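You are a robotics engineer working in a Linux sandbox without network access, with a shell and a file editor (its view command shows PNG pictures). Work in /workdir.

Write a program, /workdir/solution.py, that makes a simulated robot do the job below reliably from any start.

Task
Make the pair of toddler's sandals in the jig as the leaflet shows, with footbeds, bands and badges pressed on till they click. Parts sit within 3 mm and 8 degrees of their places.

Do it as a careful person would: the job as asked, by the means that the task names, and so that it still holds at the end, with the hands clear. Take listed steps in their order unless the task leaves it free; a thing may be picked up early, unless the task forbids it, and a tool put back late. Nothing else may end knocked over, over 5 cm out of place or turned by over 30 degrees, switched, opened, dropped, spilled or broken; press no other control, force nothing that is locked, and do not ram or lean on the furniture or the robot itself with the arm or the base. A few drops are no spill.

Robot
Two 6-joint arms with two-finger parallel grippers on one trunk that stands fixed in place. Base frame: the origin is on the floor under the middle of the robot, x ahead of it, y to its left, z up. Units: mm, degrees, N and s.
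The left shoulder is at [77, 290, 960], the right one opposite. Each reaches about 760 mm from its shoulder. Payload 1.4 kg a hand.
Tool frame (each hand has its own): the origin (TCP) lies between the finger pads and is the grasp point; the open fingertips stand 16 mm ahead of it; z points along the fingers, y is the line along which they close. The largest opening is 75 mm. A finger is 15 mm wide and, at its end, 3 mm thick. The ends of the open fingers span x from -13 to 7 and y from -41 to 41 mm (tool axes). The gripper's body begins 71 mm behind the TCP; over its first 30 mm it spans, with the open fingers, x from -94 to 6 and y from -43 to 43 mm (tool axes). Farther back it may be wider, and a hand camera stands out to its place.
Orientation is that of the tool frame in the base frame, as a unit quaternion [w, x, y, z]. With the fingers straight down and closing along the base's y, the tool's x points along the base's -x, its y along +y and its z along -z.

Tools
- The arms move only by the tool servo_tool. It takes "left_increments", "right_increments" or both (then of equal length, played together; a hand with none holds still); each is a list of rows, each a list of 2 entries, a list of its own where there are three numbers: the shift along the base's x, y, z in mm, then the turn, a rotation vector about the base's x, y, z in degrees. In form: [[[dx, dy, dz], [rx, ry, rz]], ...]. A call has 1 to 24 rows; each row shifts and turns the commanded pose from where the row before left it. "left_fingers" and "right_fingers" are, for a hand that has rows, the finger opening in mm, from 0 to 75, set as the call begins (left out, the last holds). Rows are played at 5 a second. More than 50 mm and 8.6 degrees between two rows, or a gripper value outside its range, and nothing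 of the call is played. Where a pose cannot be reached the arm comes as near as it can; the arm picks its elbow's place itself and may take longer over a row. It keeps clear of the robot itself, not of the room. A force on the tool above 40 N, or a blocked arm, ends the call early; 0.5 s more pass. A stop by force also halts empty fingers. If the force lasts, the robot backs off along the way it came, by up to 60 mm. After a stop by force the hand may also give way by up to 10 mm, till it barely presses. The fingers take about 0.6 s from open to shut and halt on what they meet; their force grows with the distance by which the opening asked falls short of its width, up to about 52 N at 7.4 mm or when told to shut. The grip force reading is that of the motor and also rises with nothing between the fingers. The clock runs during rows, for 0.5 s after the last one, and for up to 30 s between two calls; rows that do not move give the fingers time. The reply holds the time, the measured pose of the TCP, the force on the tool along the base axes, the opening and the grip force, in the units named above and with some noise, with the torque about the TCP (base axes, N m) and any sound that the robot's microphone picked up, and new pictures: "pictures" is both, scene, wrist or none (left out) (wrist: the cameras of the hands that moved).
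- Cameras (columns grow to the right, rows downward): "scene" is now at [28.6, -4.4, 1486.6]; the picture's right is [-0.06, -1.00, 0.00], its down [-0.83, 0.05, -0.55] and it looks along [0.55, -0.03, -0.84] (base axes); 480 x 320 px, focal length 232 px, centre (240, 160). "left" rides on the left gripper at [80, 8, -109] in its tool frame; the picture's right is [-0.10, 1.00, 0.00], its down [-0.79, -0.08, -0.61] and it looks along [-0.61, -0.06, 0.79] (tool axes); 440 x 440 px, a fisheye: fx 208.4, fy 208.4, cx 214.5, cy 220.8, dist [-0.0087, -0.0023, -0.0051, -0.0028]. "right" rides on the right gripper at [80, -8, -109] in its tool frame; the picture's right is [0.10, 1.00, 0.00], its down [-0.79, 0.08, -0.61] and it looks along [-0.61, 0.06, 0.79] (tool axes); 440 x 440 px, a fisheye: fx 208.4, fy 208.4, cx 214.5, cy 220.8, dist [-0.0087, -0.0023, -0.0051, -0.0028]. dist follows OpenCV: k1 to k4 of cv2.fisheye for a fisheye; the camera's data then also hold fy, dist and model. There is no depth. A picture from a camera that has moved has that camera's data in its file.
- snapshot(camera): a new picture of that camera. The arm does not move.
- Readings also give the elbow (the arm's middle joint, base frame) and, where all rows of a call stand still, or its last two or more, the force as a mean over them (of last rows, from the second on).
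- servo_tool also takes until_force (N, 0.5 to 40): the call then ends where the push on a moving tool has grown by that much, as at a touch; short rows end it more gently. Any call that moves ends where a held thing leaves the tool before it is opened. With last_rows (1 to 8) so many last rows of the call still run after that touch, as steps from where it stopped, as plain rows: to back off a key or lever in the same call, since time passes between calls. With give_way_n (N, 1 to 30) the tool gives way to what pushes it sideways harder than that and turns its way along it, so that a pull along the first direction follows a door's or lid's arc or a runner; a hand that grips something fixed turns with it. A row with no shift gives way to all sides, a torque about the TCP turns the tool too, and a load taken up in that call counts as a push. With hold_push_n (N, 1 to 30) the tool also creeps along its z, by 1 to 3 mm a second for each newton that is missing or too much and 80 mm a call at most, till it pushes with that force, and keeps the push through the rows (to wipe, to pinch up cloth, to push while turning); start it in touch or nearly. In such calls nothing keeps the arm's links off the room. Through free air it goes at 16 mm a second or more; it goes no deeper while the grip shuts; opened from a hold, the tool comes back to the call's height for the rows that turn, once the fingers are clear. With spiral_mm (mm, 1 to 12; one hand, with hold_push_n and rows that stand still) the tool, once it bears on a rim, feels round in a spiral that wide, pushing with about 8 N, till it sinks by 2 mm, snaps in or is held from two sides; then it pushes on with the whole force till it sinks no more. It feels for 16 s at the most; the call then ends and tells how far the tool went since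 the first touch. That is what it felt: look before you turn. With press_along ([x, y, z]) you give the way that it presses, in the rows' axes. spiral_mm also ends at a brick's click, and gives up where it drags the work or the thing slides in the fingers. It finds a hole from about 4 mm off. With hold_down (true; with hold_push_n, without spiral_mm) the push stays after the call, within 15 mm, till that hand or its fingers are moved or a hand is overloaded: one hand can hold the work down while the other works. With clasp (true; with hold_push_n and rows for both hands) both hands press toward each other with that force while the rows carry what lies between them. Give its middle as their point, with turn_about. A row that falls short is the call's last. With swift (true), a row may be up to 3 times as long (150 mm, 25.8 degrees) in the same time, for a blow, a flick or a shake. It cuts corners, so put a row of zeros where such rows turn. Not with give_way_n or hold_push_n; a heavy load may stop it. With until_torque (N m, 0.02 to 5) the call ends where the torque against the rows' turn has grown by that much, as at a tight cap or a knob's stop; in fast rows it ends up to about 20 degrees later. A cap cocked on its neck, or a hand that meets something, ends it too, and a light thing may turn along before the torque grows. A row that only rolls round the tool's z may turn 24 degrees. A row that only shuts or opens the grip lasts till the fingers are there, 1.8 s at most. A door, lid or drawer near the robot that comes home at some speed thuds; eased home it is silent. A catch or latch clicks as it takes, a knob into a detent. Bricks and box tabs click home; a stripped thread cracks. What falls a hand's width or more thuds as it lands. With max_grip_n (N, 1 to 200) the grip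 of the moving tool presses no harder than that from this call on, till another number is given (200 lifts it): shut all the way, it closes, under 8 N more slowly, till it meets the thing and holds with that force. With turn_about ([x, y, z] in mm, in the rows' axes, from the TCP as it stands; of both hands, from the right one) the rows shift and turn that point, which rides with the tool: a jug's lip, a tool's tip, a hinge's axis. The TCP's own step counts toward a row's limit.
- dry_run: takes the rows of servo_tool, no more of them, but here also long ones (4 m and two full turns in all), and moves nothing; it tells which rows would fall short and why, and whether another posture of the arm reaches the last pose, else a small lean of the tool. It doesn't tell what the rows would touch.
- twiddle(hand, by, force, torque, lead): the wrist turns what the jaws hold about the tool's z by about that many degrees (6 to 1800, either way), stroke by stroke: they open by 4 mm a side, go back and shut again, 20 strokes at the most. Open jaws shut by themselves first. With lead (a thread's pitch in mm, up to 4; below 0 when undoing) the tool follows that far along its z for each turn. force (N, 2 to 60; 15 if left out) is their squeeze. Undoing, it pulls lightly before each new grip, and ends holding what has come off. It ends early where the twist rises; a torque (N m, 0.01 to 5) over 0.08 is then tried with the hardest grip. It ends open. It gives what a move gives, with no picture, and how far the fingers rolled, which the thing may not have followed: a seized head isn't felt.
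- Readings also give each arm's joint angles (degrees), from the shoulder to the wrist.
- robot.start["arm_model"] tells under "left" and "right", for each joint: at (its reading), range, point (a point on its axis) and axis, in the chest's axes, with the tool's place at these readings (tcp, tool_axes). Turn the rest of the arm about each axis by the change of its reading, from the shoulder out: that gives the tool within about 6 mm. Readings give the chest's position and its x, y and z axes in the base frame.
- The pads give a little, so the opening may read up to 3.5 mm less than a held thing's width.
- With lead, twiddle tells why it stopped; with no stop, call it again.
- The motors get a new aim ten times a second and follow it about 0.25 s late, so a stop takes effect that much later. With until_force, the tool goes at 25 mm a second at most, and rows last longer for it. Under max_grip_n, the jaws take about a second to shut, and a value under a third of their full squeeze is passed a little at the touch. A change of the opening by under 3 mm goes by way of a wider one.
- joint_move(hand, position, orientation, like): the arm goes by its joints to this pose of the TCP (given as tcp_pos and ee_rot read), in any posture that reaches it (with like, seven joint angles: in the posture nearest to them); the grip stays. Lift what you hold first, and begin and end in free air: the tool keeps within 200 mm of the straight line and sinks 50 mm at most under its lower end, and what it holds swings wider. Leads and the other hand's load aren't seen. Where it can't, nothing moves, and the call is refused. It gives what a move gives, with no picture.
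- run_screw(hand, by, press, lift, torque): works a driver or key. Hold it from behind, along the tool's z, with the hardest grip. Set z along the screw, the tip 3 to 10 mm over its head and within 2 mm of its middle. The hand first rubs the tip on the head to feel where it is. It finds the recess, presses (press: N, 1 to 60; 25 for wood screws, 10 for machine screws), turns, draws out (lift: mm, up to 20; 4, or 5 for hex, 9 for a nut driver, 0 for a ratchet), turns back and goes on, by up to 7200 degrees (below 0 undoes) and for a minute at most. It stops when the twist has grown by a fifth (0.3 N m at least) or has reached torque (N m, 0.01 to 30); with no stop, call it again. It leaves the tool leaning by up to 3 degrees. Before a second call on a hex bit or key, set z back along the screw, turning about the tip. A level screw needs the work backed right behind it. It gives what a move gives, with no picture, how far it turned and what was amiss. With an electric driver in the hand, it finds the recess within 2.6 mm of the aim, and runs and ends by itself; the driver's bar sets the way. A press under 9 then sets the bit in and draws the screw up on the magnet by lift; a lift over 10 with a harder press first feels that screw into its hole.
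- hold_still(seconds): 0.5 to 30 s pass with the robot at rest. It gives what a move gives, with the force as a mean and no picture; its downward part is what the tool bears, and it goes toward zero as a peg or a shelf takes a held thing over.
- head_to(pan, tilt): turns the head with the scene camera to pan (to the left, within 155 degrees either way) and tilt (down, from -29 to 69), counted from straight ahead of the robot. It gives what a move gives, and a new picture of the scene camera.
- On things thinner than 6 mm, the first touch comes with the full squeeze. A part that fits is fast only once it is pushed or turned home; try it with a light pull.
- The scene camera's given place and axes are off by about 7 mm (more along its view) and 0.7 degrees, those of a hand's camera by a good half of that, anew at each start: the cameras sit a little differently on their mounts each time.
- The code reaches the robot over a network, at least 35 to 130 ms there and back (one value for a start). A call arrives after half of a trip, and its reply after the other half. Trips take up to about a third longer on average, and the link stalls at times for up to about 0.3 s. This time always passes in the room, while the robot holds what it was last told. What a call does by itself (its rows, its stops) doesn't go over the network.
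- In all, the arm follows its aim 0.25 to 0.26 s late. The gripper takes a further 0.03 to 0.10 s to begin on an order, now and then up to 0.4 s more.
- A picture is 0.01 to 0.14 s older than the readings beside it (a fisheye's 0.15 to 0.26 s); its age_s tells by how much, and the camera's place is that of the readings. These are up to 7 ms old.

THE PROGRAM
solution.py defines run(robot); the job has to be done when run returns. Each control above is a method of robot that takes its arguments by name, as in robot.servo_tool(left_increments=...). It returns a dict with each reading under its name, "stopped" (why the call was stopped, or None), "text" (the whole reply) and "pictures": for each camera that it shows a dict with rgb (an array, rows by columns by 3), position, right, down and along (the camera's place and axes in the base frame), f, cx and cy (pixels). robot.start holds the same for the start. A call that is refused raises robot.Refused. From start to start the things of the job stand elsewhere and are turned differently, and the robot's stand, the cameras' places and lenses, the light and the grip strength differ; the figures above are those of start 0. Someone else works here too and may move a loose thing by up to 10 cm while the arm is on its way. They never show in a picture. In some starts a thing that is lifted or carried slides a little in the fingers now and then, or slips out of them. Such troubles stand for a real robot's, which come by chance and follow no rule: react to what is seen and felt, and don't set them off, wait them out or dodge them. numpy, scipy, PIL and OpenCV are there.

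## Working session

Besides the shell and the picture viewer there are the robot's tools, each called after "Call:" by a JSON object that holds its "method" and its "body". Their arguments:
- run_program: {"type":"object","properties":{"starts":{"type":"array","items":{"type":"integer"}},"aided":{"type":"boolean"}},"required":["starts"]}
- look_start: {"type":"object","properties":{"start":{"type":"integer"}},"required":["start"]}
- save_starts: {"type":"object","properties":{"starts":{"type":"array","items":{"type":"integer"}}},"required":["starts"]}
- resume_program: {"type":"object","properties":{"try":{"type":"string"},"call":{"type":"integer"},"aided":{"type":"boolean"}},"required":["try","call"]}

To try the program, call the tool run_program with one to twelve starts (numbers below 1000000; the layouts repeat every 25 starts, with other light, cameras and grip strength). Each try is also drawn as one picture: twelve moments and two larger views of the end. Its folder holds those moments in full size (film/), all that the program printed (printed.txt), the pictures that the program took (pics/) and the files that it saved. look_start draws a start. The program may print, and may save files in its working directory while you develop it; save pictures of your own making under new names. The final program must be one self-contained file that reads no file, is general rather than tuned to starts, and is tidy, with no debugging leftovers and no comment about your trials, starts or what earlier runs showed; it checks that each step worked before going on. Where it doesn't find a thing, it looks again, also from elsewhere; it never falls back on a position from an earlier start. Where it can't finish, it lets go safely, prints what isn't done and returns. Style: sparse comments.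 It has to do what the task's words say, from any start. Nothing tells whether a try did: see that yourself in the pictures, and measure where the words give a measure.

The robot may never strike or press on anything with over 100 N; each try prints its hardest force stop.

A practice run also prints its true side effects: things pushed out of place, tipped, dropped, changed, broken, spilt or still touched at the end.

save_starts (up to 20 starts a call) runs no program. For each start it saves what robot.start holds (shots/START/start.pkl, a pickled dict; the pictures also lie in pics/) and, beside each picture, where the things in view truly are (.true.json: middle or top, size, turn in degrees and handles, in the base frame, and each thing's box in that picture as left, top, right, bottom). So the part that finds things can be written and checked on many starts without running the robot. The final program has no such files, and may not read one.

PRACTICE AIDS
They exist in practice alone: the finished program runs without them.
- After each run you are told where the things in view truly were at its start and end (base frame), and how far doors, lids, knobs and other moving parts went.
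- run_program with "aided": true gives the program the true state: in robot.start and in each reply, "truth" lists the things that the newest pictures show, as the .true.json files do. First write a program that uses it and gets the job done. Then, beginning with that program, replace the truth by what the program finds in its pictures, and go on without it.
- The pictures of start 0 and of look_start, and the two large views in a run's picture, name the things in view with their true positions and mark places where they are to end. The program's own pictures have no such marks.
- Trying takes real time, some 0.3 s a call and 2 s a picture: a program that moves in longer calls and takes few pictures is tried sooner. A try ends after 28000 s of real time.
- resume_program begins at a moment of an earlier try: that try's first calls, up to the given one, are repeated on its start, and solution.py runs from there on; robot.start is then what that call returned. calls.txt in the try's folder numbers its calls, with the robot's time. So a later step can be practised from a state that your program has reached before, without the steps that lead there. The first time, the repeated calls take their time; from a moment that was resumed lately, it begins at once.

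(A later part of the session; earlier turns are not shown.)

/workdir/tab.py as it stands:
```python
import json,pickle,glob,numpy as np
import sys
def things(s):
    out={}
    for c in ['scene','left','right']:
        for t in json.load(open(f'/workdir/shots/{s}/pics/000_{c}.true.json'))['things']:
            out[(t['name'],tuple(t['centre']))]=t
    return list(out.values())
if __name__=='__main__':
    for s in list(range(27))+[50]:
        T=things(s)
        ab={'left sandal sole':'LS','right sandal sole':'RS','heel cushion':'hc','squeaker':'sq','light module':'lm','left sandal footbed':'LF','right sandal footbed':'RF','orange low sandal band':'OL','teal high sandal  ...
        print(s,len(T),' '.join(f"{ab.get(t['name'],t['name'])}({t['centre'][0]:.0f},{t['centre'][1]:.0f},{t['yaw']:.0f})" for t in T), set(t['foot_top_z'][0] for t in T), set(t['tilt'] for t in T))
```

```bash
cd /workdir && cat src/d_arm.py src/e_parts.py
```

```text
# ---------------------------------------------------------------- arms

STILL = np.zeros(6)
PLAY = 0.165
BODY_PATCH = np.s_[375:425, 190:250]
DETOURS = sorted(itertools.product(range(-200, 81, 10), range(-40, 41, 5)), key=lambda d: np.hypot(d[0], 2.5 * d[1]))
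LOCAL_ERROR = (0.9, 0.9, 0.9, 0.2, 0.2, 0.2)


class Arm:
    """One arm: its readings, the model of where its tool truly is, and its moves."""

    def __init__(self, robot, belief, name):
        self.robot, self.belief, self.name = robot, belief, name
        self.side = 1 if name == 'left' else -1
        self.pivot = EYE
        self.rest = hand_pose((270, 290, 1020), 0, 8) if self.side > 0 else hand_pose((230, -510, 1020), -45, 8)
        self.stand = belief.add((15, 15, 15, 1.2, 1.2, 2))
        self.zero = belief.add([2.2] * 6)
        self.sag = belief.add((0, 0.03, 0.03, 0.4, 0.4, 0), (0, 0.04, 0.04, 0.7, 0.7, 0))
        self.slack = belief.add([0.03], PLAY)
        self.local = belief.add(LOCAL_ERROR)
        self.mount = belief.add((3.1, 1.6, 3.7, 0.3, 0.3, 0.3))
        self.cells = np.r_[self.stand, self.zero, self.sag, self.slack, self.local]
        self.reading = self.held = None
        self.trail, self.clicks = 0.0, 0
        self.grey = 3 * robot.start['pictures'][name]['rgb'][BODY_PATCH].mean(axis=(0, 1))
        self.read(robot.start)

    def read(self, reply):
        w, x, y, z = reply[self.name + '_ee_rot']
        T = pose(reply[self.name + '_tcp_pos'], np.degrees(Rotation.from_quat([x, y, z, w]).as_rotvec()))
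        q = joints_for(T, self.side)[0]
        if self.reading is not None:
            moved = gap(self.reading, T)
            self.belief.fade(self.local, np.exp(-size(moved[:3]) / 300 - size(moved[3:]) / 60 - 0.01), LOCAL_ERROR)
            # The first joint has play: the link trails its motor.
            self.trail = np.clip(self.trail - (q[0] - self.q[0]) / PLAY, -1, 1)
        self.reply, self.reading, self.q = reply, T, q
        self.load = weight_torques(q, self.side)
        self.force = np.array(reply[self.name + '_force'])
        self.width = reply[self.name + '_width']

    def listen(self, reply):
        """Count the catches that are heard to take, less those that come undone."""
        sounds = str(reply.get('heard'))
        self.clicks += sounds.count('snap') + sounds.count('click') - sounds.count('pop')

    def world(self, x):
        return nudge(self.pivot, x[self.stand]) @ inv(self.pivot)

    def tool(self, x=None):
        x = self.belief.x if x is None else x
        q = self.q + x[self.zero] + x[self.sag] * self.load
        q[:1] += x[self.slack] * self.trail
        return nudge(self.world(x) @ chain(q, self.side)[-1], x[self.local])

    def tips(self, x=None):
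        """The height of the fingertips."""
        return put(self.tool(x), TIP_CORNERS)[:, 2].min()

    def camera(self, x=None):
        x = self.belief.x if x is None else x
        return self.tool(x) @ nudge(MOUNT[self.side], x[self.mount])

    def bearing(self, point):
        return np.degrees(np.arctan2(point[1] - 300 * self.side, point[0] - 60))

    def posed(self, q):
        other = copy.copy(self)
        other.q, other.load = q, weight_torques(q, self.side)
        return other

    def joints(self, T):
        """The joint readings at which the tool truly is at T, and the span of the arm there."""
        x = self.belief.x
        q, span = joints_for(inv(self.world(x)) @ T, self.side)
        return q - x[self.zero] - x[self.sag] * weight_torques(q, self.side), span

    def follows(self, P, margin=2.0):
        """Whether a command is within the joints' ranges and clear of the robot's own platform."""
        q, span = joints_for(P, self.side)
        if span > 514 - margin or np.any((q < JOINT_RANGE[:, 0] + margin) | (q > JOINT_RANGE[:, 1] - margin)):
            return False
        x, y, z = put(P, hand_points(75)).T
        return not np.any((x < 166 + margin) & (np.abs(y) < 450) & (z < 858) | (np.hypot(x - 60, np.abs(y) - 300) < 82))

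    def reaches(self, T, margin=4.0):
        return joints_for(T, self.side)[1] < 545 and self.follows(self.command(T), margin)

    def doubt(self, T):
        """How much a picture taken at T would tell about the arm's errors."""
        J = self.belief.twists(self.posed(self.joints(T)[0]).camera, np.r_[self.stand, self.zero, self.sag, self.mount])
        J = np.vstack([J[:3] * 280, J[3:] + np.cross(J[:3].T, T[:3, 3]).T])
        return np.linalg.slogdet(np.eye(6) + J @ self.belief.P @ J.T)[1]

    def command(self, T):
        """The pose that the readings show while the tool truly is at T."""
        q = joints_for(T, self.side)[0]
        return chain(q, self.side)[-1] @ inv(self.posed(q).tool()) @ T

    def play(self, rows, width=None, **options):
        """Play rows of shifts and turns; returns why the robot stopped them, or None."""
        if width is not None:
            options[self.name + '_fingers'] = float(np.clip(width, 0, 75))
        for k in range(0, len(rows), 24):
            options[self.name + '_increments'] = [[row[:3].tolist(), row[3:].tolist()] for row in rows[k:k + 24]]
            reply = self.robot.servo_tool(**options)
            self.read(reply)
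            self.listen(reply)
            if reply['stopped'] or 'out of reach' in reply['text']:
                return reply['stopped'] or 'out of reach'
        return None

    def shift(self, step, pace=25.0, rest=2, **options):
        step = np.r_[step, np.zeros(6 - len(step))]
        count = int(max(size(step[:3]) / pace, size(step[3:]) / 7)) + 1
        return self.play([step / count] * count + [STILL] * rest, **options)

    def step_to(self, T):
        """The change of the command that brings the tool to T, play and the command's lead included."""
        now, goal = self.joints(self.tool())[0], self.joints(T)[0]
        if abs(goal[0] - now[0]) > 0.03:
            goal[0] += self.belief.x[self.slack][0] * (self.trail + np.sign(goal[0] - now[0]))
        return gap(chain(now, self.side)[-1], chain(goal, self.side)[-1])

    def move(self, T, **options):
        return self.shift(self.step_to(T), **options)

    def settle(self, T, within, tries=4, point=(0, 0, 0)):
        """Creep until a point that rides on the tool is where it would be with the tool at T."""
        for _ in range(tries):
            miss = put(T, point) - put(self.tool(), point)
            if max(size(miss[:2]), abs(miss[2]) / 1.7, size(gap(self.tool(), T)[3:]) / 1.2) < within:
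                return
            if self.move(T):
                raise Trouble(f'the {self.name} arm met something')

    def eased(self, P, clear):
        """A command near P, leaned or drawn in or out, that the arm can follow in the clear."""
        outward = unit(np.r_[P[:2, 3] - (60, 300 * self.side), 0])
        for shift, lean in DETOURS:
            Q = nudge(P, np.r_[outward * shift, np.cross(outward, UP) * lean])
            if self.follows(Q, 3) and clear(Q):
                return Q
        return P

    def travel(self, T, height, clear, **options):
        """Up to that height, across in joint space, and down to T."""
        goal = self.command(T)
        floor = height + goal[2, 3] - T[2, 3]
        first, last = (joints_for(P, self.side)[0] for P in (self.reading, goal))
        count = int(max(np.abs(last - first).max() / 5, size(gap(self.reading, goal)[:3]) / 30)) + 1
        way = [chain(q, self.side)[-1] for q in np.linspace(first, last, count + 1)]
        way = [self.eased(lifted(P, max(floor - P[2, 3], 0)), clear) for P in way]
        path = [self.reading, way[0], *way, way[-1], goal]
        rows = []
        for A, B in zip(path, path[1:]):
            step = gap(A, B)
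            count = int(max(size(step[:3]) / 40, size(step[3:]) / 8.4)) + 1
            rows += [step / count] * count
        stopped = self.play(rows + [STILL] * 2, **options)
        if stopped:
            raise Trouble(f'the {self.name} arm was stopped on its way: {stopped}')

    def feel_down(self, depth):
        """Sink slowly by at most that depth; returns whether the tool met something.

        The joints' friction can stop a move as well, so only a second stop at one height counts.
        """
        bottom, last, clicks = self.reading[2, 3] - depth, np.inf, self.clicks
        for force in (6, 9, 9, 10, 11, 12):
            if not self.shift((0, 0, bottom - self.reading[2, 3]), pace=1.5, rest=0, until_force=force):
                return False
            if last - self.reading[2, 3] < 1.2 or self.clicks > clicks:
                break
            last = self.reading[2, 3]
        return True

    def push(self, force, rows=(STILL,) * 3, **options):
        """Keep pushing down with that force while the rows are played."""
        self.play(rows, hold_push_n=force, press_along=[0, 0, -1], **options)

    def unload(self):
        for _ in range(5):
            if self.force[2] > 5:
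                self.shift((0, 0, (self.force[2] - 2) / 2))

    def snapshot(self):
        reply = self.robot.snapshot(camera=self.name)
        self.listen(reply)
        picture = reply['pictures'][self.name]
        self.grey += picture['rgb'][BODY_PATCH].mean(axis=(0, 1))
        view = View(picture, self.grey)
        view.T = self.camera()
        return view

    def solids(self):
        T = self.tool()
        return [(prism, T) for prism in gripper_shape(self.width)]


def track(arm, view, parts, others=(), reaches=(6, 4, 3, 2, 2), fingers=False):
    """Fit the parts' edges to the view and update the belief. Returns the share found for each."""
    belief = arm.belief
    prior, P = belief.x.copy(), belief.P
    camera = belief.twists(arm.camera, np.r_[arm.cells, arm.mount])
    items = [(part.shape.colour, 1.5 if part.shape.small else 0.25, part.pose, part.twists() - camera) for part in parts]
    if fingers:
        items.append(('dark', 0.2, arm.tool, belief.twists(arm.tool, arm.cells) - camera))
    gripper = gripper_shape(arm.width)
    for k, reach in enumerate(reaches):
        view.T = arm.camera()
        if k % 2 == 0:
            solids = {p: (p.shape, p.pose()) for p in (*parts, *others) if p.shape is not PLATE}
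            hand = [(prism, arm.tool()) for prism in gripper]
            edges = [visible_edges(view, part.shape, part.pose(), hand + [s for p, s in solids.items() if p is not part])
                     for part in parts] + [finger_edges(arm.width)] * fingers
        H, b, shares = np.zeros_like(P), np.zeros_like(prior), []
        for (colour, blur, where, J), found in zip(items, edges):
            info, pull, share = edge_terms(view, colour, blur, where(), found, reach)
            H += J.T @ info @ J
            b += J.T @ pull
            shares.append(share)
        after = np.linalg.solve(np.eye(len(P)) + P @ H, P)
        belief.x = prior + after @ (b + H @ (belief.x - prior))
    belief.P = (after + after.T) / 2
    view.T = arm.camera()
    return dict(zip(parts, shares))


# ---------------------------------------------------------------- the parts list

LEANS = (12, 20, 4, 28, -5, 34, 40, 45, -14, 49, 55)
Grip = collections.namedtuple('Grip', 'x y yaw width tips final', defaults=[True])


class Grasp:
    """A grip with the fingers at one lean; T is the tool's pose in the piece's frame."""

    def __init__(self, grip, lean):
        self.width, self.tips, self.final, self.lean = grip.width, grip.tips, grip.final, lean
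        T = hand_pose((grip.x, grip.y, 0), grip.yaw, lean) @ pose(-PINCH)
        self.T = lifted(T, grip.tips - put(T, TIP_CORNERS)[:, 2].min())
        self.opening = min(grip.width + 18, 75)


class Piece(Part):
    """A part of the sandals: where it belongs on its support, and how it is handled.

    entry is how far above its seat it first meets the support. A grip that is not final only
    serves to move it about the bench. handles are points on its top to press or drag it by.
    """

    def __init__(self, belief, name, shape, support, seat, entry, grips, handles=((0, 0),), clicks=False):
        super().__init__(belief, name, shape)
        self.support, self.seat, self.entry, self.clicks = support, seat, entry, clicks
        self.grasps = [Grasp(grip, lean) for lean in LEANS for grip in grips]
        self.handles = np.array([(x, y, shape.height) for x, y in handles])
        self.side = 1 if name.startswith('left') else -1
        self.last_seen = self.ground = None
        self.covered = self.swapped = False

    def goal(self):
        return self.support.pose() @ self.seat

    def stack(self):
        """The piece and all that it will rest on."""
        return [self] + (self.support.stack() if isinstance(self.support, Piece) else [self.support])

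    def lose(self):
        self.last_seen = self.centre()
        self.base = self.holder = None


def parts_list(belief, jig):
    """The pieces in the leaflet's order."""
    steps = [[] for _ in range(6)]
    for side, word, low, high, badge in ((1, 'left', 'orange', 'teal', ('star', 'yellow', 5, 6.5)),
                                         (-1, 'right', 'teal', 'orange', ('flower', 'purple', 6, 8.3))):
        def add(step, name, *details, **options):
            steps[step].append(Piece(belief, f'{word} {name}', *details, **options))
            return steps[step][-1]

        def waist(tips):
            return [Grip(-30, 0, yaw, 64.5, tips) for yaw in (0, 180)]

        handles = [(6, 0), (52, -20 * side), (-83, 0), (6, 26), (6, -26), (-42, 20), (-42, -20)]
        sole = add(0, 'sole', foot_shape('white', SOLE_HEIGHT, POCKETS, side), jig,
                   at(SEAT_X, side * SEAT_Y, PLATE_HEIGHT), RIM_HEIGHT, waist(8.5), handles)
        for name, shape, x, grips in (('light module', MODULE, MODULE_X, [(0, 30), (90, 22)]),
                                      ('squeaker', SQUEAKER, SQUEAKER_X, [(0, 16)]),
                                      ('heel cushion', CUSHION, CUSHION_X, [(0, 26)])):
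            add(1, name, shape, sole, at(x, 0, SOLE_HEIGHT - POCKET), POCKET,
                [Grip(0, 0, yaw, width, POCKET + 1) for yaw, width in grips])
        bed = add(2, 'footbed', foot_shape('blue', BED_HEIGHT, SLOTS, side), sole, at(0, 0, SOLE_HEIGHT), 9,
                  waist(3), handles, clicks=True)
        for step, name, shape, x, span, tips in (
                (3, 'low band', band_shape(low, 69, 46, 29.4), LOW_X, 69, 16),
                (4, 'high band', band_shape(high, 60, 58, 37.7, [circle(0, 0, 4, 16)]), HIGH_X, 60, 23)):
            band = add(step, name, shape, bed, at(x, 0, BED_HEIGHT - TAB), TAB,
                       [Grip(0, 0, 0, span, tips), Grip(0, -6, 90, 28, shape.height - 15, False)], clicks=True)
        add(5, f'{badge[0]} badge', badge_shape(*badge[1:]), band, at(0, 0, band.shape.height - 6), 6,
            [Grip(0, 0, yaw, 21, 7.5) for yaw in (0, 180)], clicks=True)
    return [piece for step in steps for piece in step]
```

```bash
cd /workdir && cat src/f_bench.py src/g_plan.py
```

```text
# ---------------------------------------------------------------- the bench

WALL = 540.0
BADGE_SPACING = 61.0
Sighting = collections.namedtuple('Sighting', 'score shape T weight')


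class Bench:
    """What is known about the jig and the things around it, and the looking that tells it."""

    def __init__(self, robot):
        self.robot, self.belief = robot, Belief()
        self.arms = [Arm(robot, self.belief, name) for name in ('left', 'right')]
        self.pieces, self.fixed, self.obstacles = [], [], {}
        self.busy = self.jig = self.leaflet = None

    def park(self, arm):
        self.go(arm, arm.rest, width=75)

    def go(self, arm, T, **options):
        """Take the hand to T over everything on the bench and round the leaflet."""
        tops = [put(p.pose(), p.shape.corners)[:, 2].max() for p in self.known() if not p.holder]
        load = put(arm.held.local(), arm.held.shape.corners) if arm.held else np.zeros((0, 3))
        points = np.vstack([hand_points(75), load])
        hang = T[2, 3] - put(T, points)[:, 2].min()
        arm.travel(T, max(tops + [TABLE + 65]) + 25 + hang, lambda P: self.inside(put(P, points)) > 15, **options)

    def inside(self, points):
        """How far the points keep from the wall and the leaflet."""
        if self.jig is None:
            return np.inf
        return min(WALL - put(inv(self.jig), points)[:, 1].max(), LEAFLET.distance(self.leaflet, points) - 6)

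    def use(self, arm):
        """Get the other arm out of the way."""
        if self.busy not in (None, arm):
            self.park(self.busy)
        self.busy = arm

    def find_jig(self):
        for pan in (None, 0, 25, -25):
            reply = self.robot.snapshot(camera='scene') if pan is None else self.robot.head_to(pan=pan, tilt=58)
            rgb = reply['pictures']['scene']['rgb'] + 1.0
            view = View(reply['pictures']['scene'], np.median(rgb / rgb.sum(axis=2, keepdims=True), axis=(0, 1)))
            score, T = self.match_plate(view, [])
            if score > 0.7:
                return self.set_jig(T, view)
        raise Trouble('the jig is not in sight')

    def match_plate(self, view, solids):
        found = [match_blob(view, blob, PLATE, EYE, TABLE, solids) for blob in view.blobs('wood', True) if blob.sum() > 600]
        score, T = max(found, key=lambda item: item[0], default=(0, EYE))
        return score, at(*T[:3, 3], wrap(heading(T), 180))

    def set_jig(self, T, view):
        self.jig = T
        self.fixed = [Part(self.belief, 'jig', PLATE, T)]
        self.fixed += [Part(self.belief, 'rim', rim_shape(side), T @ at(SEAT_X, side * SEAT_Y, PLATE_HEIGHT))
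                       for side in (1, -1)]
        self.pieces = parts_list(self.belief, self.fixed[0])
        self.obstacles = {NEXT_JOB: T}
        for arm in self.arms:
            arm.pivot = T
        self.arms[0].rest = hand_pose((270, min(T[1, 3] + WALL - 130, 480), 1020), 10, 8)
        # The leaflet's stand is what hides the bench behind the jig.
        grid = np.mgrid[0:view.light.shape[1]:2, 0:view.light.shape[0]:2].reshape(2, -1).T
        x, y = put(inv(T), view.on_level(grid, TABLE))[:, :2].T
        grid = grid[(x > 120) & (x < 340) & (np.abs(y) < 330)]
        rays, seen = view.rays(grid), view.like('table')[grid[:, 1], grid[:, 0]] < 0.5
        p = climb(lambda p: overlap(LEAFLET.blocks(T @ at(p[0], p[1], 0, p[2]), view.T[:3, 3], rays), seen),
                  np.array([255.0, 0, 0]), (2, 3, 0.6), (4,) * 7 + (2, 2, 2, 1, 1, 1))[1]
        self.leaflet = T @ at(p[0], p[1], 0, p[2])

    def viewpoint(self, arm, point, distance, swing, lean, roll=0.0):
        """A tool pose whose camera has the point in clear view, below the fingers."""
        back = np.array([0.24, 0, -0.97]) * distance - (80, 0, -109)
        return hand_pose(point, arm.bearing(point) + swing, lean, roll) @ pose(back)

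    def calibrate(self, arm):
        """Learn the camera's mount from the fingers and the arm's errors from views of the jig."""
        self.use(arm)
        centre = put(self.jig, (-10, 0, PLATE_HEIGHT))
        views = [self.viewpoint(arm, centre, *choice) for choice in itertools.product(
            (280, 240), (0, -35, 35, -70, 70), (5, 15, 25, 35, 45), (0, -12, 12))]
        views = [T for T in views if arm.reaches(T, 10) and T[2, 3] > TABLE + 115 and self.room(T, 75, []) > 40]
        for k in range(6):
            T = views[0] if k == 0 else max(views, key=lambda T: arm.doubt(T) - 8 * T[2, 2])
            self.go(arm, T)
            view = arm.snapshot()
            if k < 2:
                track(arm, view, [], reaches=(12, 10, 8, 6, 4, 3, 2, 2), fingers=True)
            if k == 0:
                score, T = self.match_plate(view, arm.solids())
                if score > 0.6:
                    self.belief.x[arm.stand] += gap(T, self.jig)
            track(arm, view, self.fixed[:1], self.fixed, reaches=(24, 18, 12, 8, 6, 4, 3, 2))
            track(arm, view, self.fixed[1:], fingers=k > 1)

    def known(self):
        return [piece for piece in self.pieces if piece.base is not None]

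    def things(self, ignore):
        return [(p.shape, p.pose()) for p in self.known() + self.fixed[:1] if p not in ignore] + list(self.obstacles.items())

    def room(self, T, width, things):
        """How far a hand at T keeps from the wall, the leaflet, the bench and the things on it."""
        points = put(T, hand_points(round(width)))
        gaps = [self.inside(points), points[hand_points(round(width))[:, 2] < -30, 2].min() - TABLE]
        return min(gaps + [shape.distance(where, points) for shape, where in things
                           if size(put(where, shape.middle) - T[:3, 3]) < 170 + shape.radius])

    def space(self, shape, T, things):
        """How far a shape that lies at T keeps from the things around it and from the bench's edges."""
        def outline(shape, T):
            return put(T, shape.samples[::3, :3]) * (1, 1, 0) + (0, 0, TABLE + 5)

        points = outline(shape, T)
        x, y, _ = put(inv(self.jig), points).T
        gaps = [self.inside(points), x.min() + 240, 510 - y.max()]
        for other, where in things:
            if size(put(where, other.middle) - T[:3, 3]) < other.radius + shape.radius + 50:
                gaps += [other.distance(where, points), shape.distance(T, outline(other, where))]
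        return min(gaps)

    def look_at(self, point, distance, arm=None):
        """Bring a camera to where it sees the point well; returns that arm and the view."""
        near = sorted(self.arms, key=lambda a: abs(point[1] - 300 * a.side) - 150 * (a is self.busy))
        for arm in [arm] if arm else near:
            for farther, lean, swing in itertools.product((0, 50, 110), (8, 16, 24, 32, 40, 48), (0, -25, 25, -50, 50)):
                T = self.viewpoint(arm, point, distance + farther, swing, lean)
                if arm.reaches(T, 8) and T[2, 3] > TABLE + 75 and self.room(T, 75, self.things([])) > 20:
                    self.use(arm)
                    self.go(arm, T, width=75)
                    return arm, arm.snapshot()
        raise Trouble('no camera gets a view of that place')

    def on_bench(self, point):
        x, y, _ = put(inv(self.jig), point)
        return -260 < x < 300 and -535 < y < 530 and LEAFLET.distance(self.leaflet, [point]) > -5

    def sightings(self, arm, view, shapes, near=None, within=np.inf):
        """For each blob in the view that no known piece explains, the shapes that it may be."""
        found, solids, eye = [], arm.solids(), view.T[:3, 3]
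        for colour in sorted({shape.colour for shape in shapes}):
            known = [(p.shape, p.pose()) for p in self.known() if p.shape.colour == colour]
            for blob in view.blobs(colour, colour not in ('teal', 'orange')):
                pixels = np.argwhere(blob)[:, ::-1]
                point = view.on_level(pixels.mean(axis=0), TABLE + 15)
                area = len(pixels) * (size(point - eye) / view.focal[0]) ** 2
                if not self.on_bench(point) or (near is not None and size(point[:2] - near[:2]) > within):
                    continue
                if hidden(eye, view.rays(pixels[::len(pixels) // 60 + 1]), np.inf, known).mean() > 0.3:
                    continue
                for shape in shapes:
                    if shape.colour == colour and 0.2 < area / shape.radius ** 2 < 5:
                        score, T = match_blob(view, blob, shape, EYE, TABLE + shape.floor, solids)
                        rays = put(T, shape.corners) - eye
                        shown = np.mean(view.shows(view.project(eye + rays)) & ~hidden(eye, rays, 1, solids))
                        if score > 0.5:
                            found.append(Sighting(score, shape, T, shown ** 3 * (350 / size(T[:3, 3] - eye)) ** 2))
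        return found

    def survey(self):
        """Look over the whole bench and give each missing piece the blob that fits it best."""
        found, wanted = [], [piece for piece in self.pieces if piece.base is None]
        for y, x in ((380, -130), (380, 110), (170, 110), (130, -130), (-130, -130), (-170, 110), (-390, 110), (-390, -130)):
            arm, view = self.look_at(put(self.jig, (x, y, 0)), 300)
            found += self.sightings(arm, view, {piece.shape for piece in wanted})
        places = []
        for item in sorted(found, key=lambda item: -item.weight * item.score ** 6):
            same = [place for place in places if place[0].shape.colour == item.shape.colour
                    and size(place[0].T[:2, 3] - item.T[:2, 3]) < 14 + 0.45 * item.shape.radius]
            same[0].append(item) if same else places.append([item])
        flowers = [place[0].T[:2, 3] for place in places if place[0].shape.colour == 'purple']
        offers = []
        for (k, place), piece in itertools.product(enumerate(places), wanted):
            items = [item for item in place if item.shape is piece.shape]
            if items:
                T = items[0].T
                score = sum(item.score * item.weight for item in items) / (sum(item.weight for item in items) + 0.05)
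                if piece.shape.floor:
                    # The badges stand side by side in their holder.
                    score += 0.3 * any(abs(size(T[:2, 3] - flower) - BADGE_SPACING) < 9 for flower in flowers)
                offers.append((score + 2e-5 * piece.side * put(inv(self.jig), T[:3, 3])[1], k, piece, T))
        taken = set()
        for score, k, piece, T in sorted(offers, key=lambda offer: -offer[0]):
            if score > 0.45 and not {k, piece} & taken:
                taken |= {k, piece}
                self.sight(piece, T)
                say('survey', piece.name, score, T[:3, 3], heading(T))
        badges = [piece.centre() for piece in self.known() if piece.shape.floor]
        if len(badges) == 2 and HOLDER not in self.obstacles:
            self.obstacles[HOLDER] = at(*np.mean(badges, axis=0)[:2], TABLE, heading(self.jig))

    def sight(self, piece, T):
        if piece.shape.floor:
            T = at(*T[:3, 3], heading(self.jig))
        piece.locate(T, (6, 6, 0.2, 0.1, 0.1, 8 * bool(piece.shape.period)))
        piece.ground = TABLE + (HOLDER.height if piece.shape.floor else 0)

    def resight(self, arm, view, piece):
        """Look for a missing piece near where it was."""
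        found = self.sightings(arm, view, [piece.shape], piece.last_seen, 190)
        best = max(found, key=lambda item: item.score * item.weight ** 0.1, default=None)
        say('resight', piece.name, [(round(item.score, 2), round(item.weight, 2), item.T[:3, 3]) for item in found])
        if best and best.score > 0.65 and best.weight > 0.3:
            self.sight(piece, best.T)

    def find(self, piece):
        if piece.last_seen is not None:
            self.resight(*self.look_at(piece.last_seen, 280), piece)
        if piece.base is None:
            self.survey()
        if piece.base is None:
            raise Trouble(f'the {piece.name} is not in sight')

    def notice(self, arm, view):
        """Keep up with loose pieces that someone has moved."""
        eye = view.T[:3, 3]
        for piece in [p for p in self.known() if not p.done and not p.holder]:
            points = put(piece.pose(), (piece.shape.samples[::2, :3] - piece.shape.middle) * 0.85 + piece.shape.middle)
            pixels = view.project(points)
            solids = arm.solids() + [(p.shape, p.pose()) for p in self.known() if p is not piece]
            shown = view.shows(pixels) & ~hidden(eye, points - eye, 1, solids)
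            if shown.mean() > 0.7 and size(piece.centre() - eye) < 300:
                if sample(view.like(piece.shape.colour), pixels[shown]).mean() < 0.08:
                    say('gone', piece.name)
                    piece.lose()
                    self.resight(arm, view, piece)

    def tell_apart(self, arm, view, piece):
        """Swap the places of two like-coloured pieces if this one is in truth the other."""
        for other in self.pieces:
            if other.shape.colour == piece.shape.colour and other is not piece and not other.done:
                here, piece.base = piece.base, None
                found = self.sightings(arm, view, [piece.shape, other.shape], here[:3, 3], 45)
                piece.base = here
                say('apart', piece.name, [(item.shape is piece.shape, round(item.score, 3)) for item in found])
                best = max(found, key=lambda item: item.score + 0.015 * (item.shape is piece.shape), default=None)
                if best and best.shape is other.shape and best.score > 0.75 and not piece.swapped:
                    piece.lose() if other.base is None else self.sight(piece, other.pose())
                    self.sight(other, best.T)
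                    piece.swapped = True
                    raise Trouble(f'that is the {other.name}')

    def confirm(self, arm, view, piece):
        """Fit a loose piece to the view, where it is believed to lie or else where its colour shows."""
        for least in (0.7, 0.5):
            saved = self.belief.save()
            parts = [piece] + self.fixed[:int(size(piece.centre()[:2] - self.jig[:2, 3]) < 260)]
            share = track(arm, view, parts, self.known() + self.fixed, (9, 6, 4, 3, 2, 2))[piece] or 0
            say('confirm', piece.name, share, piece.centre())
            if share > least:
                return
            self.belief.restore(saved)
            piece.lose()
            if least > 0.5:
                self.resight(arm, view, piece)
            if piece.base is None:
                raise Trouble(f'the {piece.name} is not where it was')

    def refit(self, arm, view, piece, sigma):
        """Fit a piece that may have shifted by about sigma; returns the share of its edges found."""
        others = [] if piece.holder else self.known()
        saved, back = self.belief.save(), (arm.tool() if piece.holder else EYE)[:3, :3].T
        right = view.T[:3, 0]
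        across = unit(np.cross(piece.centre() - view.T[:3, 3], right))
        best = (track(arm, view, [piece], others, (3, 2, 2))[piece] or 0) + 0.1, self.belief.save(), None
        for shift, pitch in itertools.product((0, -3.5, 3.5, -7, 7), (0,) if piece.shape.small else (0, -9, 9)):
            if best[0] > 0.9 + 0.1 * (shift == pitch == 0):
                break
            self.belief.restore(saved)
            self.belief.loosen(piece.cells, sigma)
            self.belief.x[piece.cells] += np.r_[back @ across * shift, back @ right * pitch]
            share = track(arm, view, [piece], others, (7, 4, 3, 2))[piece] or 0
            best = max(best, (share, self.belief.save(), (shift, pitch)), key=lambda fit: fit[0])
        self.belief.restore(best[1])
        say('refit', piece.name, best[0], best[2], self.belief.x[piece.cells])
        return best[0]


# ---------------------------------------------------------------- planning

class Planner(Bench):
    """Chooses arms, grasps and spots."""

    def cost(self, arm, T, width, things, margin=5.0):
        """How awkward it is to have the hand at T; infinite where it cannot be there."""
        if size(T[:2, 3] - self.arms[arm.side > 0].rest[:2, 3]) < 260 + 2 * margin:
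            return np.inf
        if not (arm.reaches(T, margin) and arm.reaches(lifted(T, 55), margin)):
            return np.inf
        room = self.room(T, width, things)
        q, span = arm.joints(T)
        return np.inf if room < margin / 4 - 0.5 else 6 / np.clip(room, 0.5, 12) + (q[5] / 110) ** 2 + max(span - 480, 0) / 30

    def cheapest(self, arm, piece, where, G, width, things, margin=5.0):
        """The least cost of holding the piece at a place with the tool at G, and the twin pose that has it."""
        return min(((self.cost(arm, where @ twin @ G, width, things, margin), twin) for twin in piece.shape.twins()),
                   key=lambda item: item[0])

    def around(self, piece):
        """What the hand must keep clear of at the piece."""
        return self.things(piece.stack() if size(piece.pose()[:3, 3] - piece.goal()[:3, 3]) < 25 else [piece])

    def holds(self, piece, where, things, choices=None):
        """The costs of the arms and grasps that can have the piece at a place."""
        costs = {(arm, grasp): self.cheapest(arm, piece, where, grasp.T, grasp.opening, things)[0] + abs(grasp.lean - 14) / 30
                 for arm, grasp in choices or itertools.product(self.arms, piece.grasps)}
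        return {choice: cost for choice, cost in costs.items() if cost < np.inf}

    def spots(self, piece):
        """Free places on the bench where the piece can lie, the handiest first."""
        here, things = piece.centre()[:2], self.things([piece])
        places = [here] + [put(self.jig, (x, y, 0))[:2] for x in range(-200, 161, 30) for y in range(-450, 451, 30)]
        places.sort(key=lambda p: size(p - here) / 4 + size(p - self.jig[:2, 3]) / 4
                    + abs(np.hypot(p[0] - 60, abs(p[1]) - 300) - 390))
        for place, yaw in itertools.product(places, range(0, piece.shape.period or 1, 20)):
            if self.space(piece.shape, at(*place, TABLE, yaw), things) > 14:
                yield at(*place, TABLE, yaw)

    def plan(self, piece):
        """An arm and a grasp for the piece, and a spot where it must be taken anew, if any."""
        takes = self.holds(piece, piece.pose(), self.around(piece))
        gives = self.holds(piece, piece.goal(), self.things(piece.stack()),
                           [(arm, grasp) for arm in self.arms for grasp in piece.grasps if grasp.final])
        plans = [(takes[choice] + gives[choice], *choice, None) for choice in takes if choice in gives]
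        if takes and gives and min([plan[0] for plan in plans], default=np.inf) > 9:
            choices = sorted(takes, key=takes.get)[:8] + sorted(gives, key=gives.get)[:5]
            for spot in itertools.islice(self.spots(piece), 700):
                costs = self.holds(piece, spot, self.things([piece]), choices)
                first = [(takes[choice] + costs[choice], *choice) for choice in costs if choice in takes]
                second = [gives[choice] + costs[choice] for choice in costs if choice in gives]
                if first and second:
                    cost, arm, grasp = min(first, key=lambda item: item[0])
                    plans.append((cost + min(second) + 3, arm, grasp, spot))
                if len(plans) > 14:
                    break
        return min(plans, key=lambda plan: plan[0], default=[None])[1:]

    def pointing(self, point, things, way=STILL[:3]):
        """The best arm and pose to put the shut fingertips on a point and draw them along a way."""
        best = np.inf, None, None
        for arm, lean, spin, swing in itertools.product(self.arms, (8, 22, 35, 46, 55, 62), (0, 90, -90), (0, -45, 45, -90, 90)):
            penalty = lean / 25 + abs(swing) / 60 + abs(spin) / 90
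            if penalty < best[0]:
                T = hand_pose(point, arm.bearing(point) + swing, lean) @ pose((0, 0, -TIP), (0, 0, spin))
                T = lifted(T, point[2] - put(T, TIP_CORNERS)[:, 2].min())
                cost = penalty + max(self.cost(arm, P, 0, things) for P in (T, pose(way) @ T))
                best = min(best, (cost, arm, T), key=lambda item: item[0])
        return best

    def plan_drag(self, piece):
        """A handle, a way, an arm and its pose that pull the piece to where a hand can take it."""
        things, start, plans = self.things([piece]), piece.pose(), []
        least = min(6, self.space(piece.shape, start, things) - 1)
        home = np.array([430, 300 * np.sign(start[1, 3]), 0])
        toward = unit((home - start[:3, 3]) * (1, 1, 0))
        for handle, turn in itertools.product(piece.handles, (0, -25, 25, -50, 50)):
            step, T, way = put(at(0, 0, 0, turn), toward * 10), start, np.zeros(3)
            while size(way) < 125:
                moved = dragged(T, handle, piece.shape.middle, piece.shape.radius / 2, step)
                if self.space(piece.shape, moved, things) < least:
                    break
                T, way = moved, way + step
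            if size(way) > 15:
                takes = self.holds(piece, T, things)
                ease = min(takes.values()) - len(takes) / 4 if takes else 20 + size(T[:2, 3] - home[:2]) / 10
                plans.append((ease, handle, way, T))
        for _, handle, way, end in sorted(plans, key=lambda plan: plan[0]):
            _, arm, T = self.pointing(put(start, handle), things, way)
            if arm:
                return arm, inv(start) @ T, way, end
        raise Trouble(f'the {piece.name} is out of reach')
```

```bash
cd /workdir && cat src/h_work.py; cat exp.py sol_dev.py plantest.py
```

```text
# ---------------------------------------------------------------- the work

HOVER = 22.0
IN_HAND = (0.6, 0.25, 0.6, 0.5, 0.6, 0.5)
SLIDE = (2.5, 0.3, 2.5, 0.5, 4, 0.5)
SEATED = (0.5, 0.5, 0.4, 0.2, 0.2, 0.5)
ATTEMPTS = 12


class Worker(Planner):
    """Picks the pieces, sets them in their places and presses them home."""

    def clicks(self):
        return sum(arm.clicks for arm in self.arms)

    def approach(self, arm, piece, G, height, width):
        """Bring the hand over a loose piece and look that it is still there."""
        T = piece.pose() @ G
        self.use(arm)
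        self.go(arm, lifted(T, height), width=width)
        view = arm.snapshot()
        if not piece.shape.small:
            self.tell_apart(arm, view, piece)
        self.check_place(arm, view, piece)
        self.notice(arm, view)
        if self.cost(arm, piece.pose() @ G, width, self.around(piece), 1) == np.inf:
            raise Trouble(f'the {piece.name} needs another grasp')

    def check_place(self, arm, view, piece):
        before = piece.pose()
        self.confirm(arm, view, piece)
        # Of the poses that look alike, keep the one that the grasp was chosen for.
        piece.base = piece.base @ min(piece.shape.twins(), key=lambda twin: size(gap(before, piece.pose() @ twin)[3:]))
        moved = gap(before, piece.pose())
        if size(moved[:3]) > 20 or size(moved[3:]) > 20:
            raise Trouble(f'the {piece.name} has been moved')

    def pick(self, piece, arm, grasp):
        G = self.cheapest(arm, piece, piece.pose(), grasp.T, grasp.opening, self.around(piece))[1] @ grasp.T
        above = piece.shape.height - grasp.tips

        def sink(height):
            if arm.move(lifted(piece.pose() @ G, height), until_force=14):
                raise Trouble(f'the fingers met something beside the {piece.name}')

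        self.approach(arm, piece, G, above + HOVER, grasp.opening)
        sink(above + 5)
        if piece.shape.small and piece.ground and grasp.lean < 47:
            # A picture tells little about how far off a small thing is, so the fingertips feel for the bench.
            if arm.feel_down(arm.tips() - piece.ground + 12):
                say('touch', arm.tips() - piece.ground)
                if abs(arm.tips() - piece.ground) > 7:
                    raise Trouble(f'the fingers met something beside the {piece.name}')
                self.belief.measure(lambda x: arm.tips(x) - piece.ground, 0.35)
            self.check_place(arm, arm.snapshot(), piece)
        else:
            self.check_place(arm, arm.snapshot(), piece)
            arm.settle(lifted(piece.pose() @ G, above + 4), 1.2)
            sink(0)
        arm.settle(piece.pose() @ G, 0.9)
        arm.play([STILL], width=0)
        say('grip', arm.width, grasp.width, gap(arm.tool(), piece.pose() @ G))
        if not -5 < arm.width - grasp.width < 3:
            arm.play([STILL], width=grasp.opening)
            piece.lose()
            raise Trouble(f'the fingers missed the {piece.name}')
        # The pads centre the piece and square it up; it keeps its place along them.
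        off = gap(pose(PINCH), inv(arm.tool()) @ piece.pose() @ G @ pose(PINCH)) * (1, 0, 1, 0, 1, 0)
        piece.locate(nudge(pose(PINCH), off) @ pose(-PINCH) @ inv(G), IN_HAND, arm)
        arm.held, arm.holding = piece, arm.width
        arm.shift((0, 0, 30))
        self.check_hold(arm)

    def check_hold(self, arm):
        piece = arm.held
        if piece and arm.width < arm.holding - 7:
            piece.lose()
            arm.held = None
            raise Trouble(f'the {piece.name} slipped out')

    def watch(self, arm, reaches=(5, 4, 3, 2, 2)):
        """Look at the held piece and at the work under it."""
        self.check_hold(arm)
        view = arm.snapshot()
        if arm.held and self.refit(arm, view, arm.held, SLIDE) < 0.4:
            raise Trouble(f'the {arm.held.name} sits badly in the fingers')
        parts = self.fixed + [p for p in self.pieces if p.done and not (p.shape.small or p.covered)]
        shares = track(arm, view, parts, self.known(), reaches)
        say('watch', {p.name: s and round(float(s), 2) for p, s in shares.items()}, self.belief.x[arm.local])
        return view

    def release(self, arm):
        piece = arm.held
        arm.unload()
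        piece.locate(piece.pose(), (1.5, 1.5, 1.5, 2, 2, 2))
        arm.held = None
        arm.play([STILL], width=arm.width + 14)
        arm.shift((0, 0, put(piece.pose(), piece.shape.corners)[:, 2].max() + 16 - arm.tips()))

    def set_down(self, piece, spots):
        """Lay the held piece on the first of the spots that is free and within reach."""
        arm = piece.holder
        for spot in spots:
            def cheapest():
                return self.cheapest(arm, piece, spot, inv(piece.local()), min(arm.width + 14, 75), self.things([piece]), 2)

            if cheapest()[0] == np.inf:
                continue
            where = spot @ cheapest()[1]
            self.go(arm, lifted(where, 45) @ inv(piece.local()))
            self.notice(arm, self.watch(arm))
            if self.space(piece.shape, where, self.things([piece])) > 5 and cheapest()[0] < np.inf:
                arm.move(lifted(where, 6) @ inv(piece.local()), until_force=14)
                self.check_hold(arm)
                arm.feel_down(20)
                self.release(arm)
                return self.sight(piece, at(*piece.pose()[:2, 3], TABLE, heading(piece.pose())))
        raise Trouble(f'there is no free spot for the {piece.name}')

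    def drag(self, piece):
        arm, G, way, end = self.plan_drag(piece)
        say('drag', piece.name, arm.name, way, end[:3, 3], heading(end), arm.joints(piece.pose() @ G)[0])
        self.approach(arm, piece, G, 30, 0)
        arm.settle(lifted(piece.pose() @ G, 6), 1.2)
        arm.feel_down(18)
        count = int(size(way) / 6)
        arm.push(5, [np.r_[way / count, 0, 0, 0]] * count)
        say('dragged', arm.force, arm.tips())
        arm.shift((0, 0, 35))
        piece.lose()
        piece.last_seen = put(end, piece.shape.middle)

    def insert(self, piece):
        arm, clicks = piece.holder, self.clicks()

        def cheapest():
            cost, twin = self.cheapest(arm, piece, piece.goal(), inv(piece.local()), min(arm.width + 14, 75),
                                       self.things(piece.stack()), 1)
            if cost == np.inf:
                raise Trouble(f'the {piece.name} cannot be put in as it is held')
            return twin

        def target(height):
            return lifted(piece.goal() @ twin, height) @ inv(piece.local())

        def proud():
            """How far its highest corner stands above where it belongs."""
            corners = piece.shape.corners
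            return (put(piece.pose(), corners) - put(piece.goal() @ twin, corners))[:, 2].max()

        def home():
            self.check_hold(arm)
            if not piece.clicks and (proud() > 2 or not piece.shape.small):
                self.watch(arm)
            say('   miss', gap(piece.goal() @ twin, piece.pose()), proud(), arm.force, self.clicks() - clicks)
            return self.clicks() > clicks if piece.clicks else proud() < 2.8

        def twist(angle):
            arm.push(14, [np.array([0, 0, 0, 0, 0, angle * k / 3]) for k in (1, 1, 1, -1, -1, -1)])

        efforts = [lambda: arm.feel_down(proud() + 9), lambda: arm.push(16 if piece.clicks else 8, [STILL], spiral_mm=3)]
        if not piece.shape.small:
            efforts += [lambda: twist(2.5), lambda: twist(-2.5)]
        twin = cheapest()
        self.go(arm, target(piece.entry + HOVER))
        self.watch(arm, (9, 6, 4, 3, 2, 2))
        for _ in range(3):
            twin = cheapest()
            arm.move(target(piece.entry + 6), until_force=14)
            self.watch(arm)
            arm.settle(target(piece.entry + 3), 0.8, point=piece.local()[:3, 3])
            say('   near', gap(piece.goal() @ twin, piece.pose()))
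            for effort in efforts:
                effort()
                if home():
                    return self.release(arm)
            if piece.clicks and proud() < piece.entry - 5:
                return self.release(arm)
            arm.unload()
            arm.shift((0, 0, piece.entry + 8))
            self.watch(arm)
        raise Trouble(f'the {piece.name} does not go in')

    def inspect(self, arm, piece):
        """Whether the piece is seen to sit in its place."""
        for part in piece.stack()[1:-1]:
            self.belief.loosen(part.cells, (0.4, 0.4, 0.1, 0, 0, 0.25))
        piece.done = False
        view = self.watch(arm)
        piece.locate(piece.goal(), SEATED)
        share = self.refit(arm, view, piece, (2, 2, 2, 3, 3, 3 * bool(piece.shape.period)))
        off = size(put(piece.pose(), piece.shape.corners) - put(piece.goal(), piece.shape.corners)).max()
        say('inspect', piece.name, share, off, gap(piece.goal(), piece.pose()))
        piece.ground = None
        if share < 0.4:
            piece.lose()
            raise Trouble(f'the {piece.name} is not in its place')
        return off < 3

    def press(self, piece):
        """Push a piece home with the shut fingertips; returns the arm that did."""
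        clicks, things = self.clicks(), self.things(piece.stack())
        for handle in piece.handles[:3]:
            _, arm, T = self.pointing(put(piece.pose(), handle), things)
            if arm:
                G = inv(piece.pose()) @ T
                self.use(arm)
                self.go(arm, lifted(T, 20), width=0)
                self.watch(arm)
                arm.settle(lifted(piece.pose() @ G, 5), 1.0)
                arm.feel_down(18)
                for options in ({'force': 18}, {'force': 25, 'spiral_mm': 2}) if piece.clicks else ({'force': 6, 'spiral_mm': 2},):
                    if self.clicks() == clicks:
                        arm.push(**options)
                say('pressed', piece.name, arm.force, self.clicks() - clicks)
                arm.unload()
                arm.shift((0, 0, 30), width=0)
                arm.play([STILL], width=60)
                if self.clicks() > clicks or not piece.clicks:
                    return

    def fasten(self, last):
        """Press pieces again till each that should have clicked has, and none has come undone."""
        pieces = [p for p in self.pieces[::-1] if p.clicks and (p.done or p is last)]
        for piece in sorted(pieces, key=lambda p: p.side != last.side):
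            if self.clicks() < len(pieces):
                self.press(piece)
        self.arms[0].clicks -= max(self.clicks() - len(pieces), 0)
        return self.clicks() == len(pieces)

    def advance(self, piece):
        """Take the next step that brings the piece nearer to its place."""
        if piece.base is None:
            self.find(piece)
        plan = self.plan(piece)
        if not plan:
            return self.drag(piece)
        arm, grasp, spot = plan
        say('plan', piece.name, arm.name, grasp.lean, grasp.width, spot is not None and (spot[:3, 3], heading(spot)))
        self.pick(piece, arm, grasp)
        if spot is not None:
            return self.set_down(piece, [spot])
        self.insert(piece)
        if piece.clicks:
            piece.locate(piece.goal(), SEATED)
            fast = self.fasten(piece)
            self.inspect(self.busy, piece)
        else:
            fast = self.inspect(arm, piece)
            if not fast:
                self.press(piece)
                fast = self.inspect(self.busy, piece)
        piece.done = fast
        if fast and piece.shape.colour == 'blue':
            piece.support.covered = True

    def recover(self):
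        """Get the hands empty and off the bench."""
        for arm in self.arms:
            try:
                self.check_hold(arm)
                if arm.tips() < TABLE + 80:
                    arm.unload()
                    arm.shift((0, 0, 30))
                if arm.held:
                    self.set_down(arm.held, self.spots(arm.held))
            except Trouble as trouble:
                print(trouble)

    def fit(self, piece):
        for _ in range(ATTEMPTS):
            try:
                if any(arm.held for arm in self.arms):
                    raise Trouble('a hand is not empty')
                self.advance(piece)
            except Trouble as trouble:
                print(trouble)
                self.recover()
            if piece.done:
                return
        raise Trouble(f'the {piece.name} could not be fitted')

    def prepare(self):
        for arm in self.arms:
            self.park(arm)
        self.find_jig()
        for arm in self.arms[::-1]:
            self.calibrate(arm)
        self.survey()


def say(*words):
    print(*(round(float(w), 2) if isinstance(w, float) else w for w in words))
import sys; sys.path.insert(0,'/workdir')
from dbg import *
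import traceback,contextlib
def refresh(W):
    for p,q in zip(W.pieces,parts_list(Belief(),W.fixed[0])):
        for k,v in vars(q).items():
            if k in('shape','seat','entry','grips','tips','clicks') or not hasattr(p,k):setattr(p,k,v)
def harness(body):
  def run(robot):
    r=Logged(robot)
    with open('out.txt','w',buffering=1) as f,contextlib.redirect_stdout(f):
      try:
        if robot.start.get('time_s',1)>0:
            path=open('/workdir/resume.txt').read().strip();r.base=int(path[-8:-4]);W=load('/workdir/'+path,r);print('== checkpoint',r.base);refresh(W)
        else:
            W=Worker(r);W.prepare()
        body(W,r)
      except Exception:traceback.print_exc(file=f)
      finally:r.save()
  return run
import sys; sys.path.insert(0,'/workdir')
from exp import *
@harness
def run(W,r):
    for p in W.pieces:
        if not p.done:dump(W,r,p.name);W.fit(p)
import sys; sys.path.insert(0,'/workdir')
from dbg import *
from tab import things
def world(s):
    st=pickle.load(open(f'/workdir/shots/{s}/start.pkl','rb'));W=Worker(Fake(st));T=things(s)
    b=[t['centre'] for t in T if 'star' in t['name']][0];J=at(b[0]+176,b[1]+30.6,740)
    v=st['pictures']['scene'];rgb=v['rgb']+1.0
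    W.set_jig(J,View(v,np.median(rgb/rgb.sum(axis=2,keepdims=True),axis=(0,1))))
    W.obstacles[HOLDER]=J@at(-176,0,0);used=set()
    for p in W.pieces:
        key=p.name.split()[-1]
        C=[t for t in T if key in t['name'] and (key!='band' or p.shape.colour in t['name'] and p.name.split()[1] in t['name']) and (key not in('sole','footbed') or p.name.split()[0] in t['name']) and (key!='badge' or p.name.split()[1] in t['name']) and id(t) not in used]
        if key=='module':C=[t for t in C if 'light' in t['name']]
        if not C:continue
        t=max(C,key=lambda t:p.side*t['centre'][1]);used.add(id(t))
        W.sight(p,at(*t['centre'][:2],740+p.shape.floor,t['yaw']+90)@pose(-p.shape.middle*(1,1,0)))
    return W
if __name__=='__main__':
  for s in map(int,sys.argv[1:]):
    W=world(s);t0=time.time();out=[];worst=0
    for p in W.pieces:
        if p.base is not None:
          seq=[]
          for k in range(5):
            t=time.time()
            try:
              plan=W.plan(p)
              if not plan:
                arm,G,way,end=W.plan_drag(p);seq.append(f'drag{arm.name[0]}({size(way):.0f},lean{np.degrees(np.arccos(-G[2,2])):.0f})');W.sight(p,end)
              elif plan[2] is not None:seq.append(f'stage{plan[0].name[0]}{plan[1].lean}/{plan[1].width:.0f}({plan[2][0,3]:.0f},{plan[2][1,3]:.0f},{heading(plan[2]):.0f})');W.sight(p,plan[2])
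              else:
                if seq or plan[1].lean>40:seq.append(f'{plan[0].name[0]}{plan[1].lean}')
                break
            except Trouble as e:seq.append('FAIL');break
            finally:worst=max(worst,time.time()-t)
          if seq:out.append(p.name+': '+' '.join(seq))
        p.locate(p.goal(),SEATED);p.done=True
    print(s,f'{time.time()-t0:.0f}s worst {worst:.0f}s',' | '.join(out),flush=True)
```

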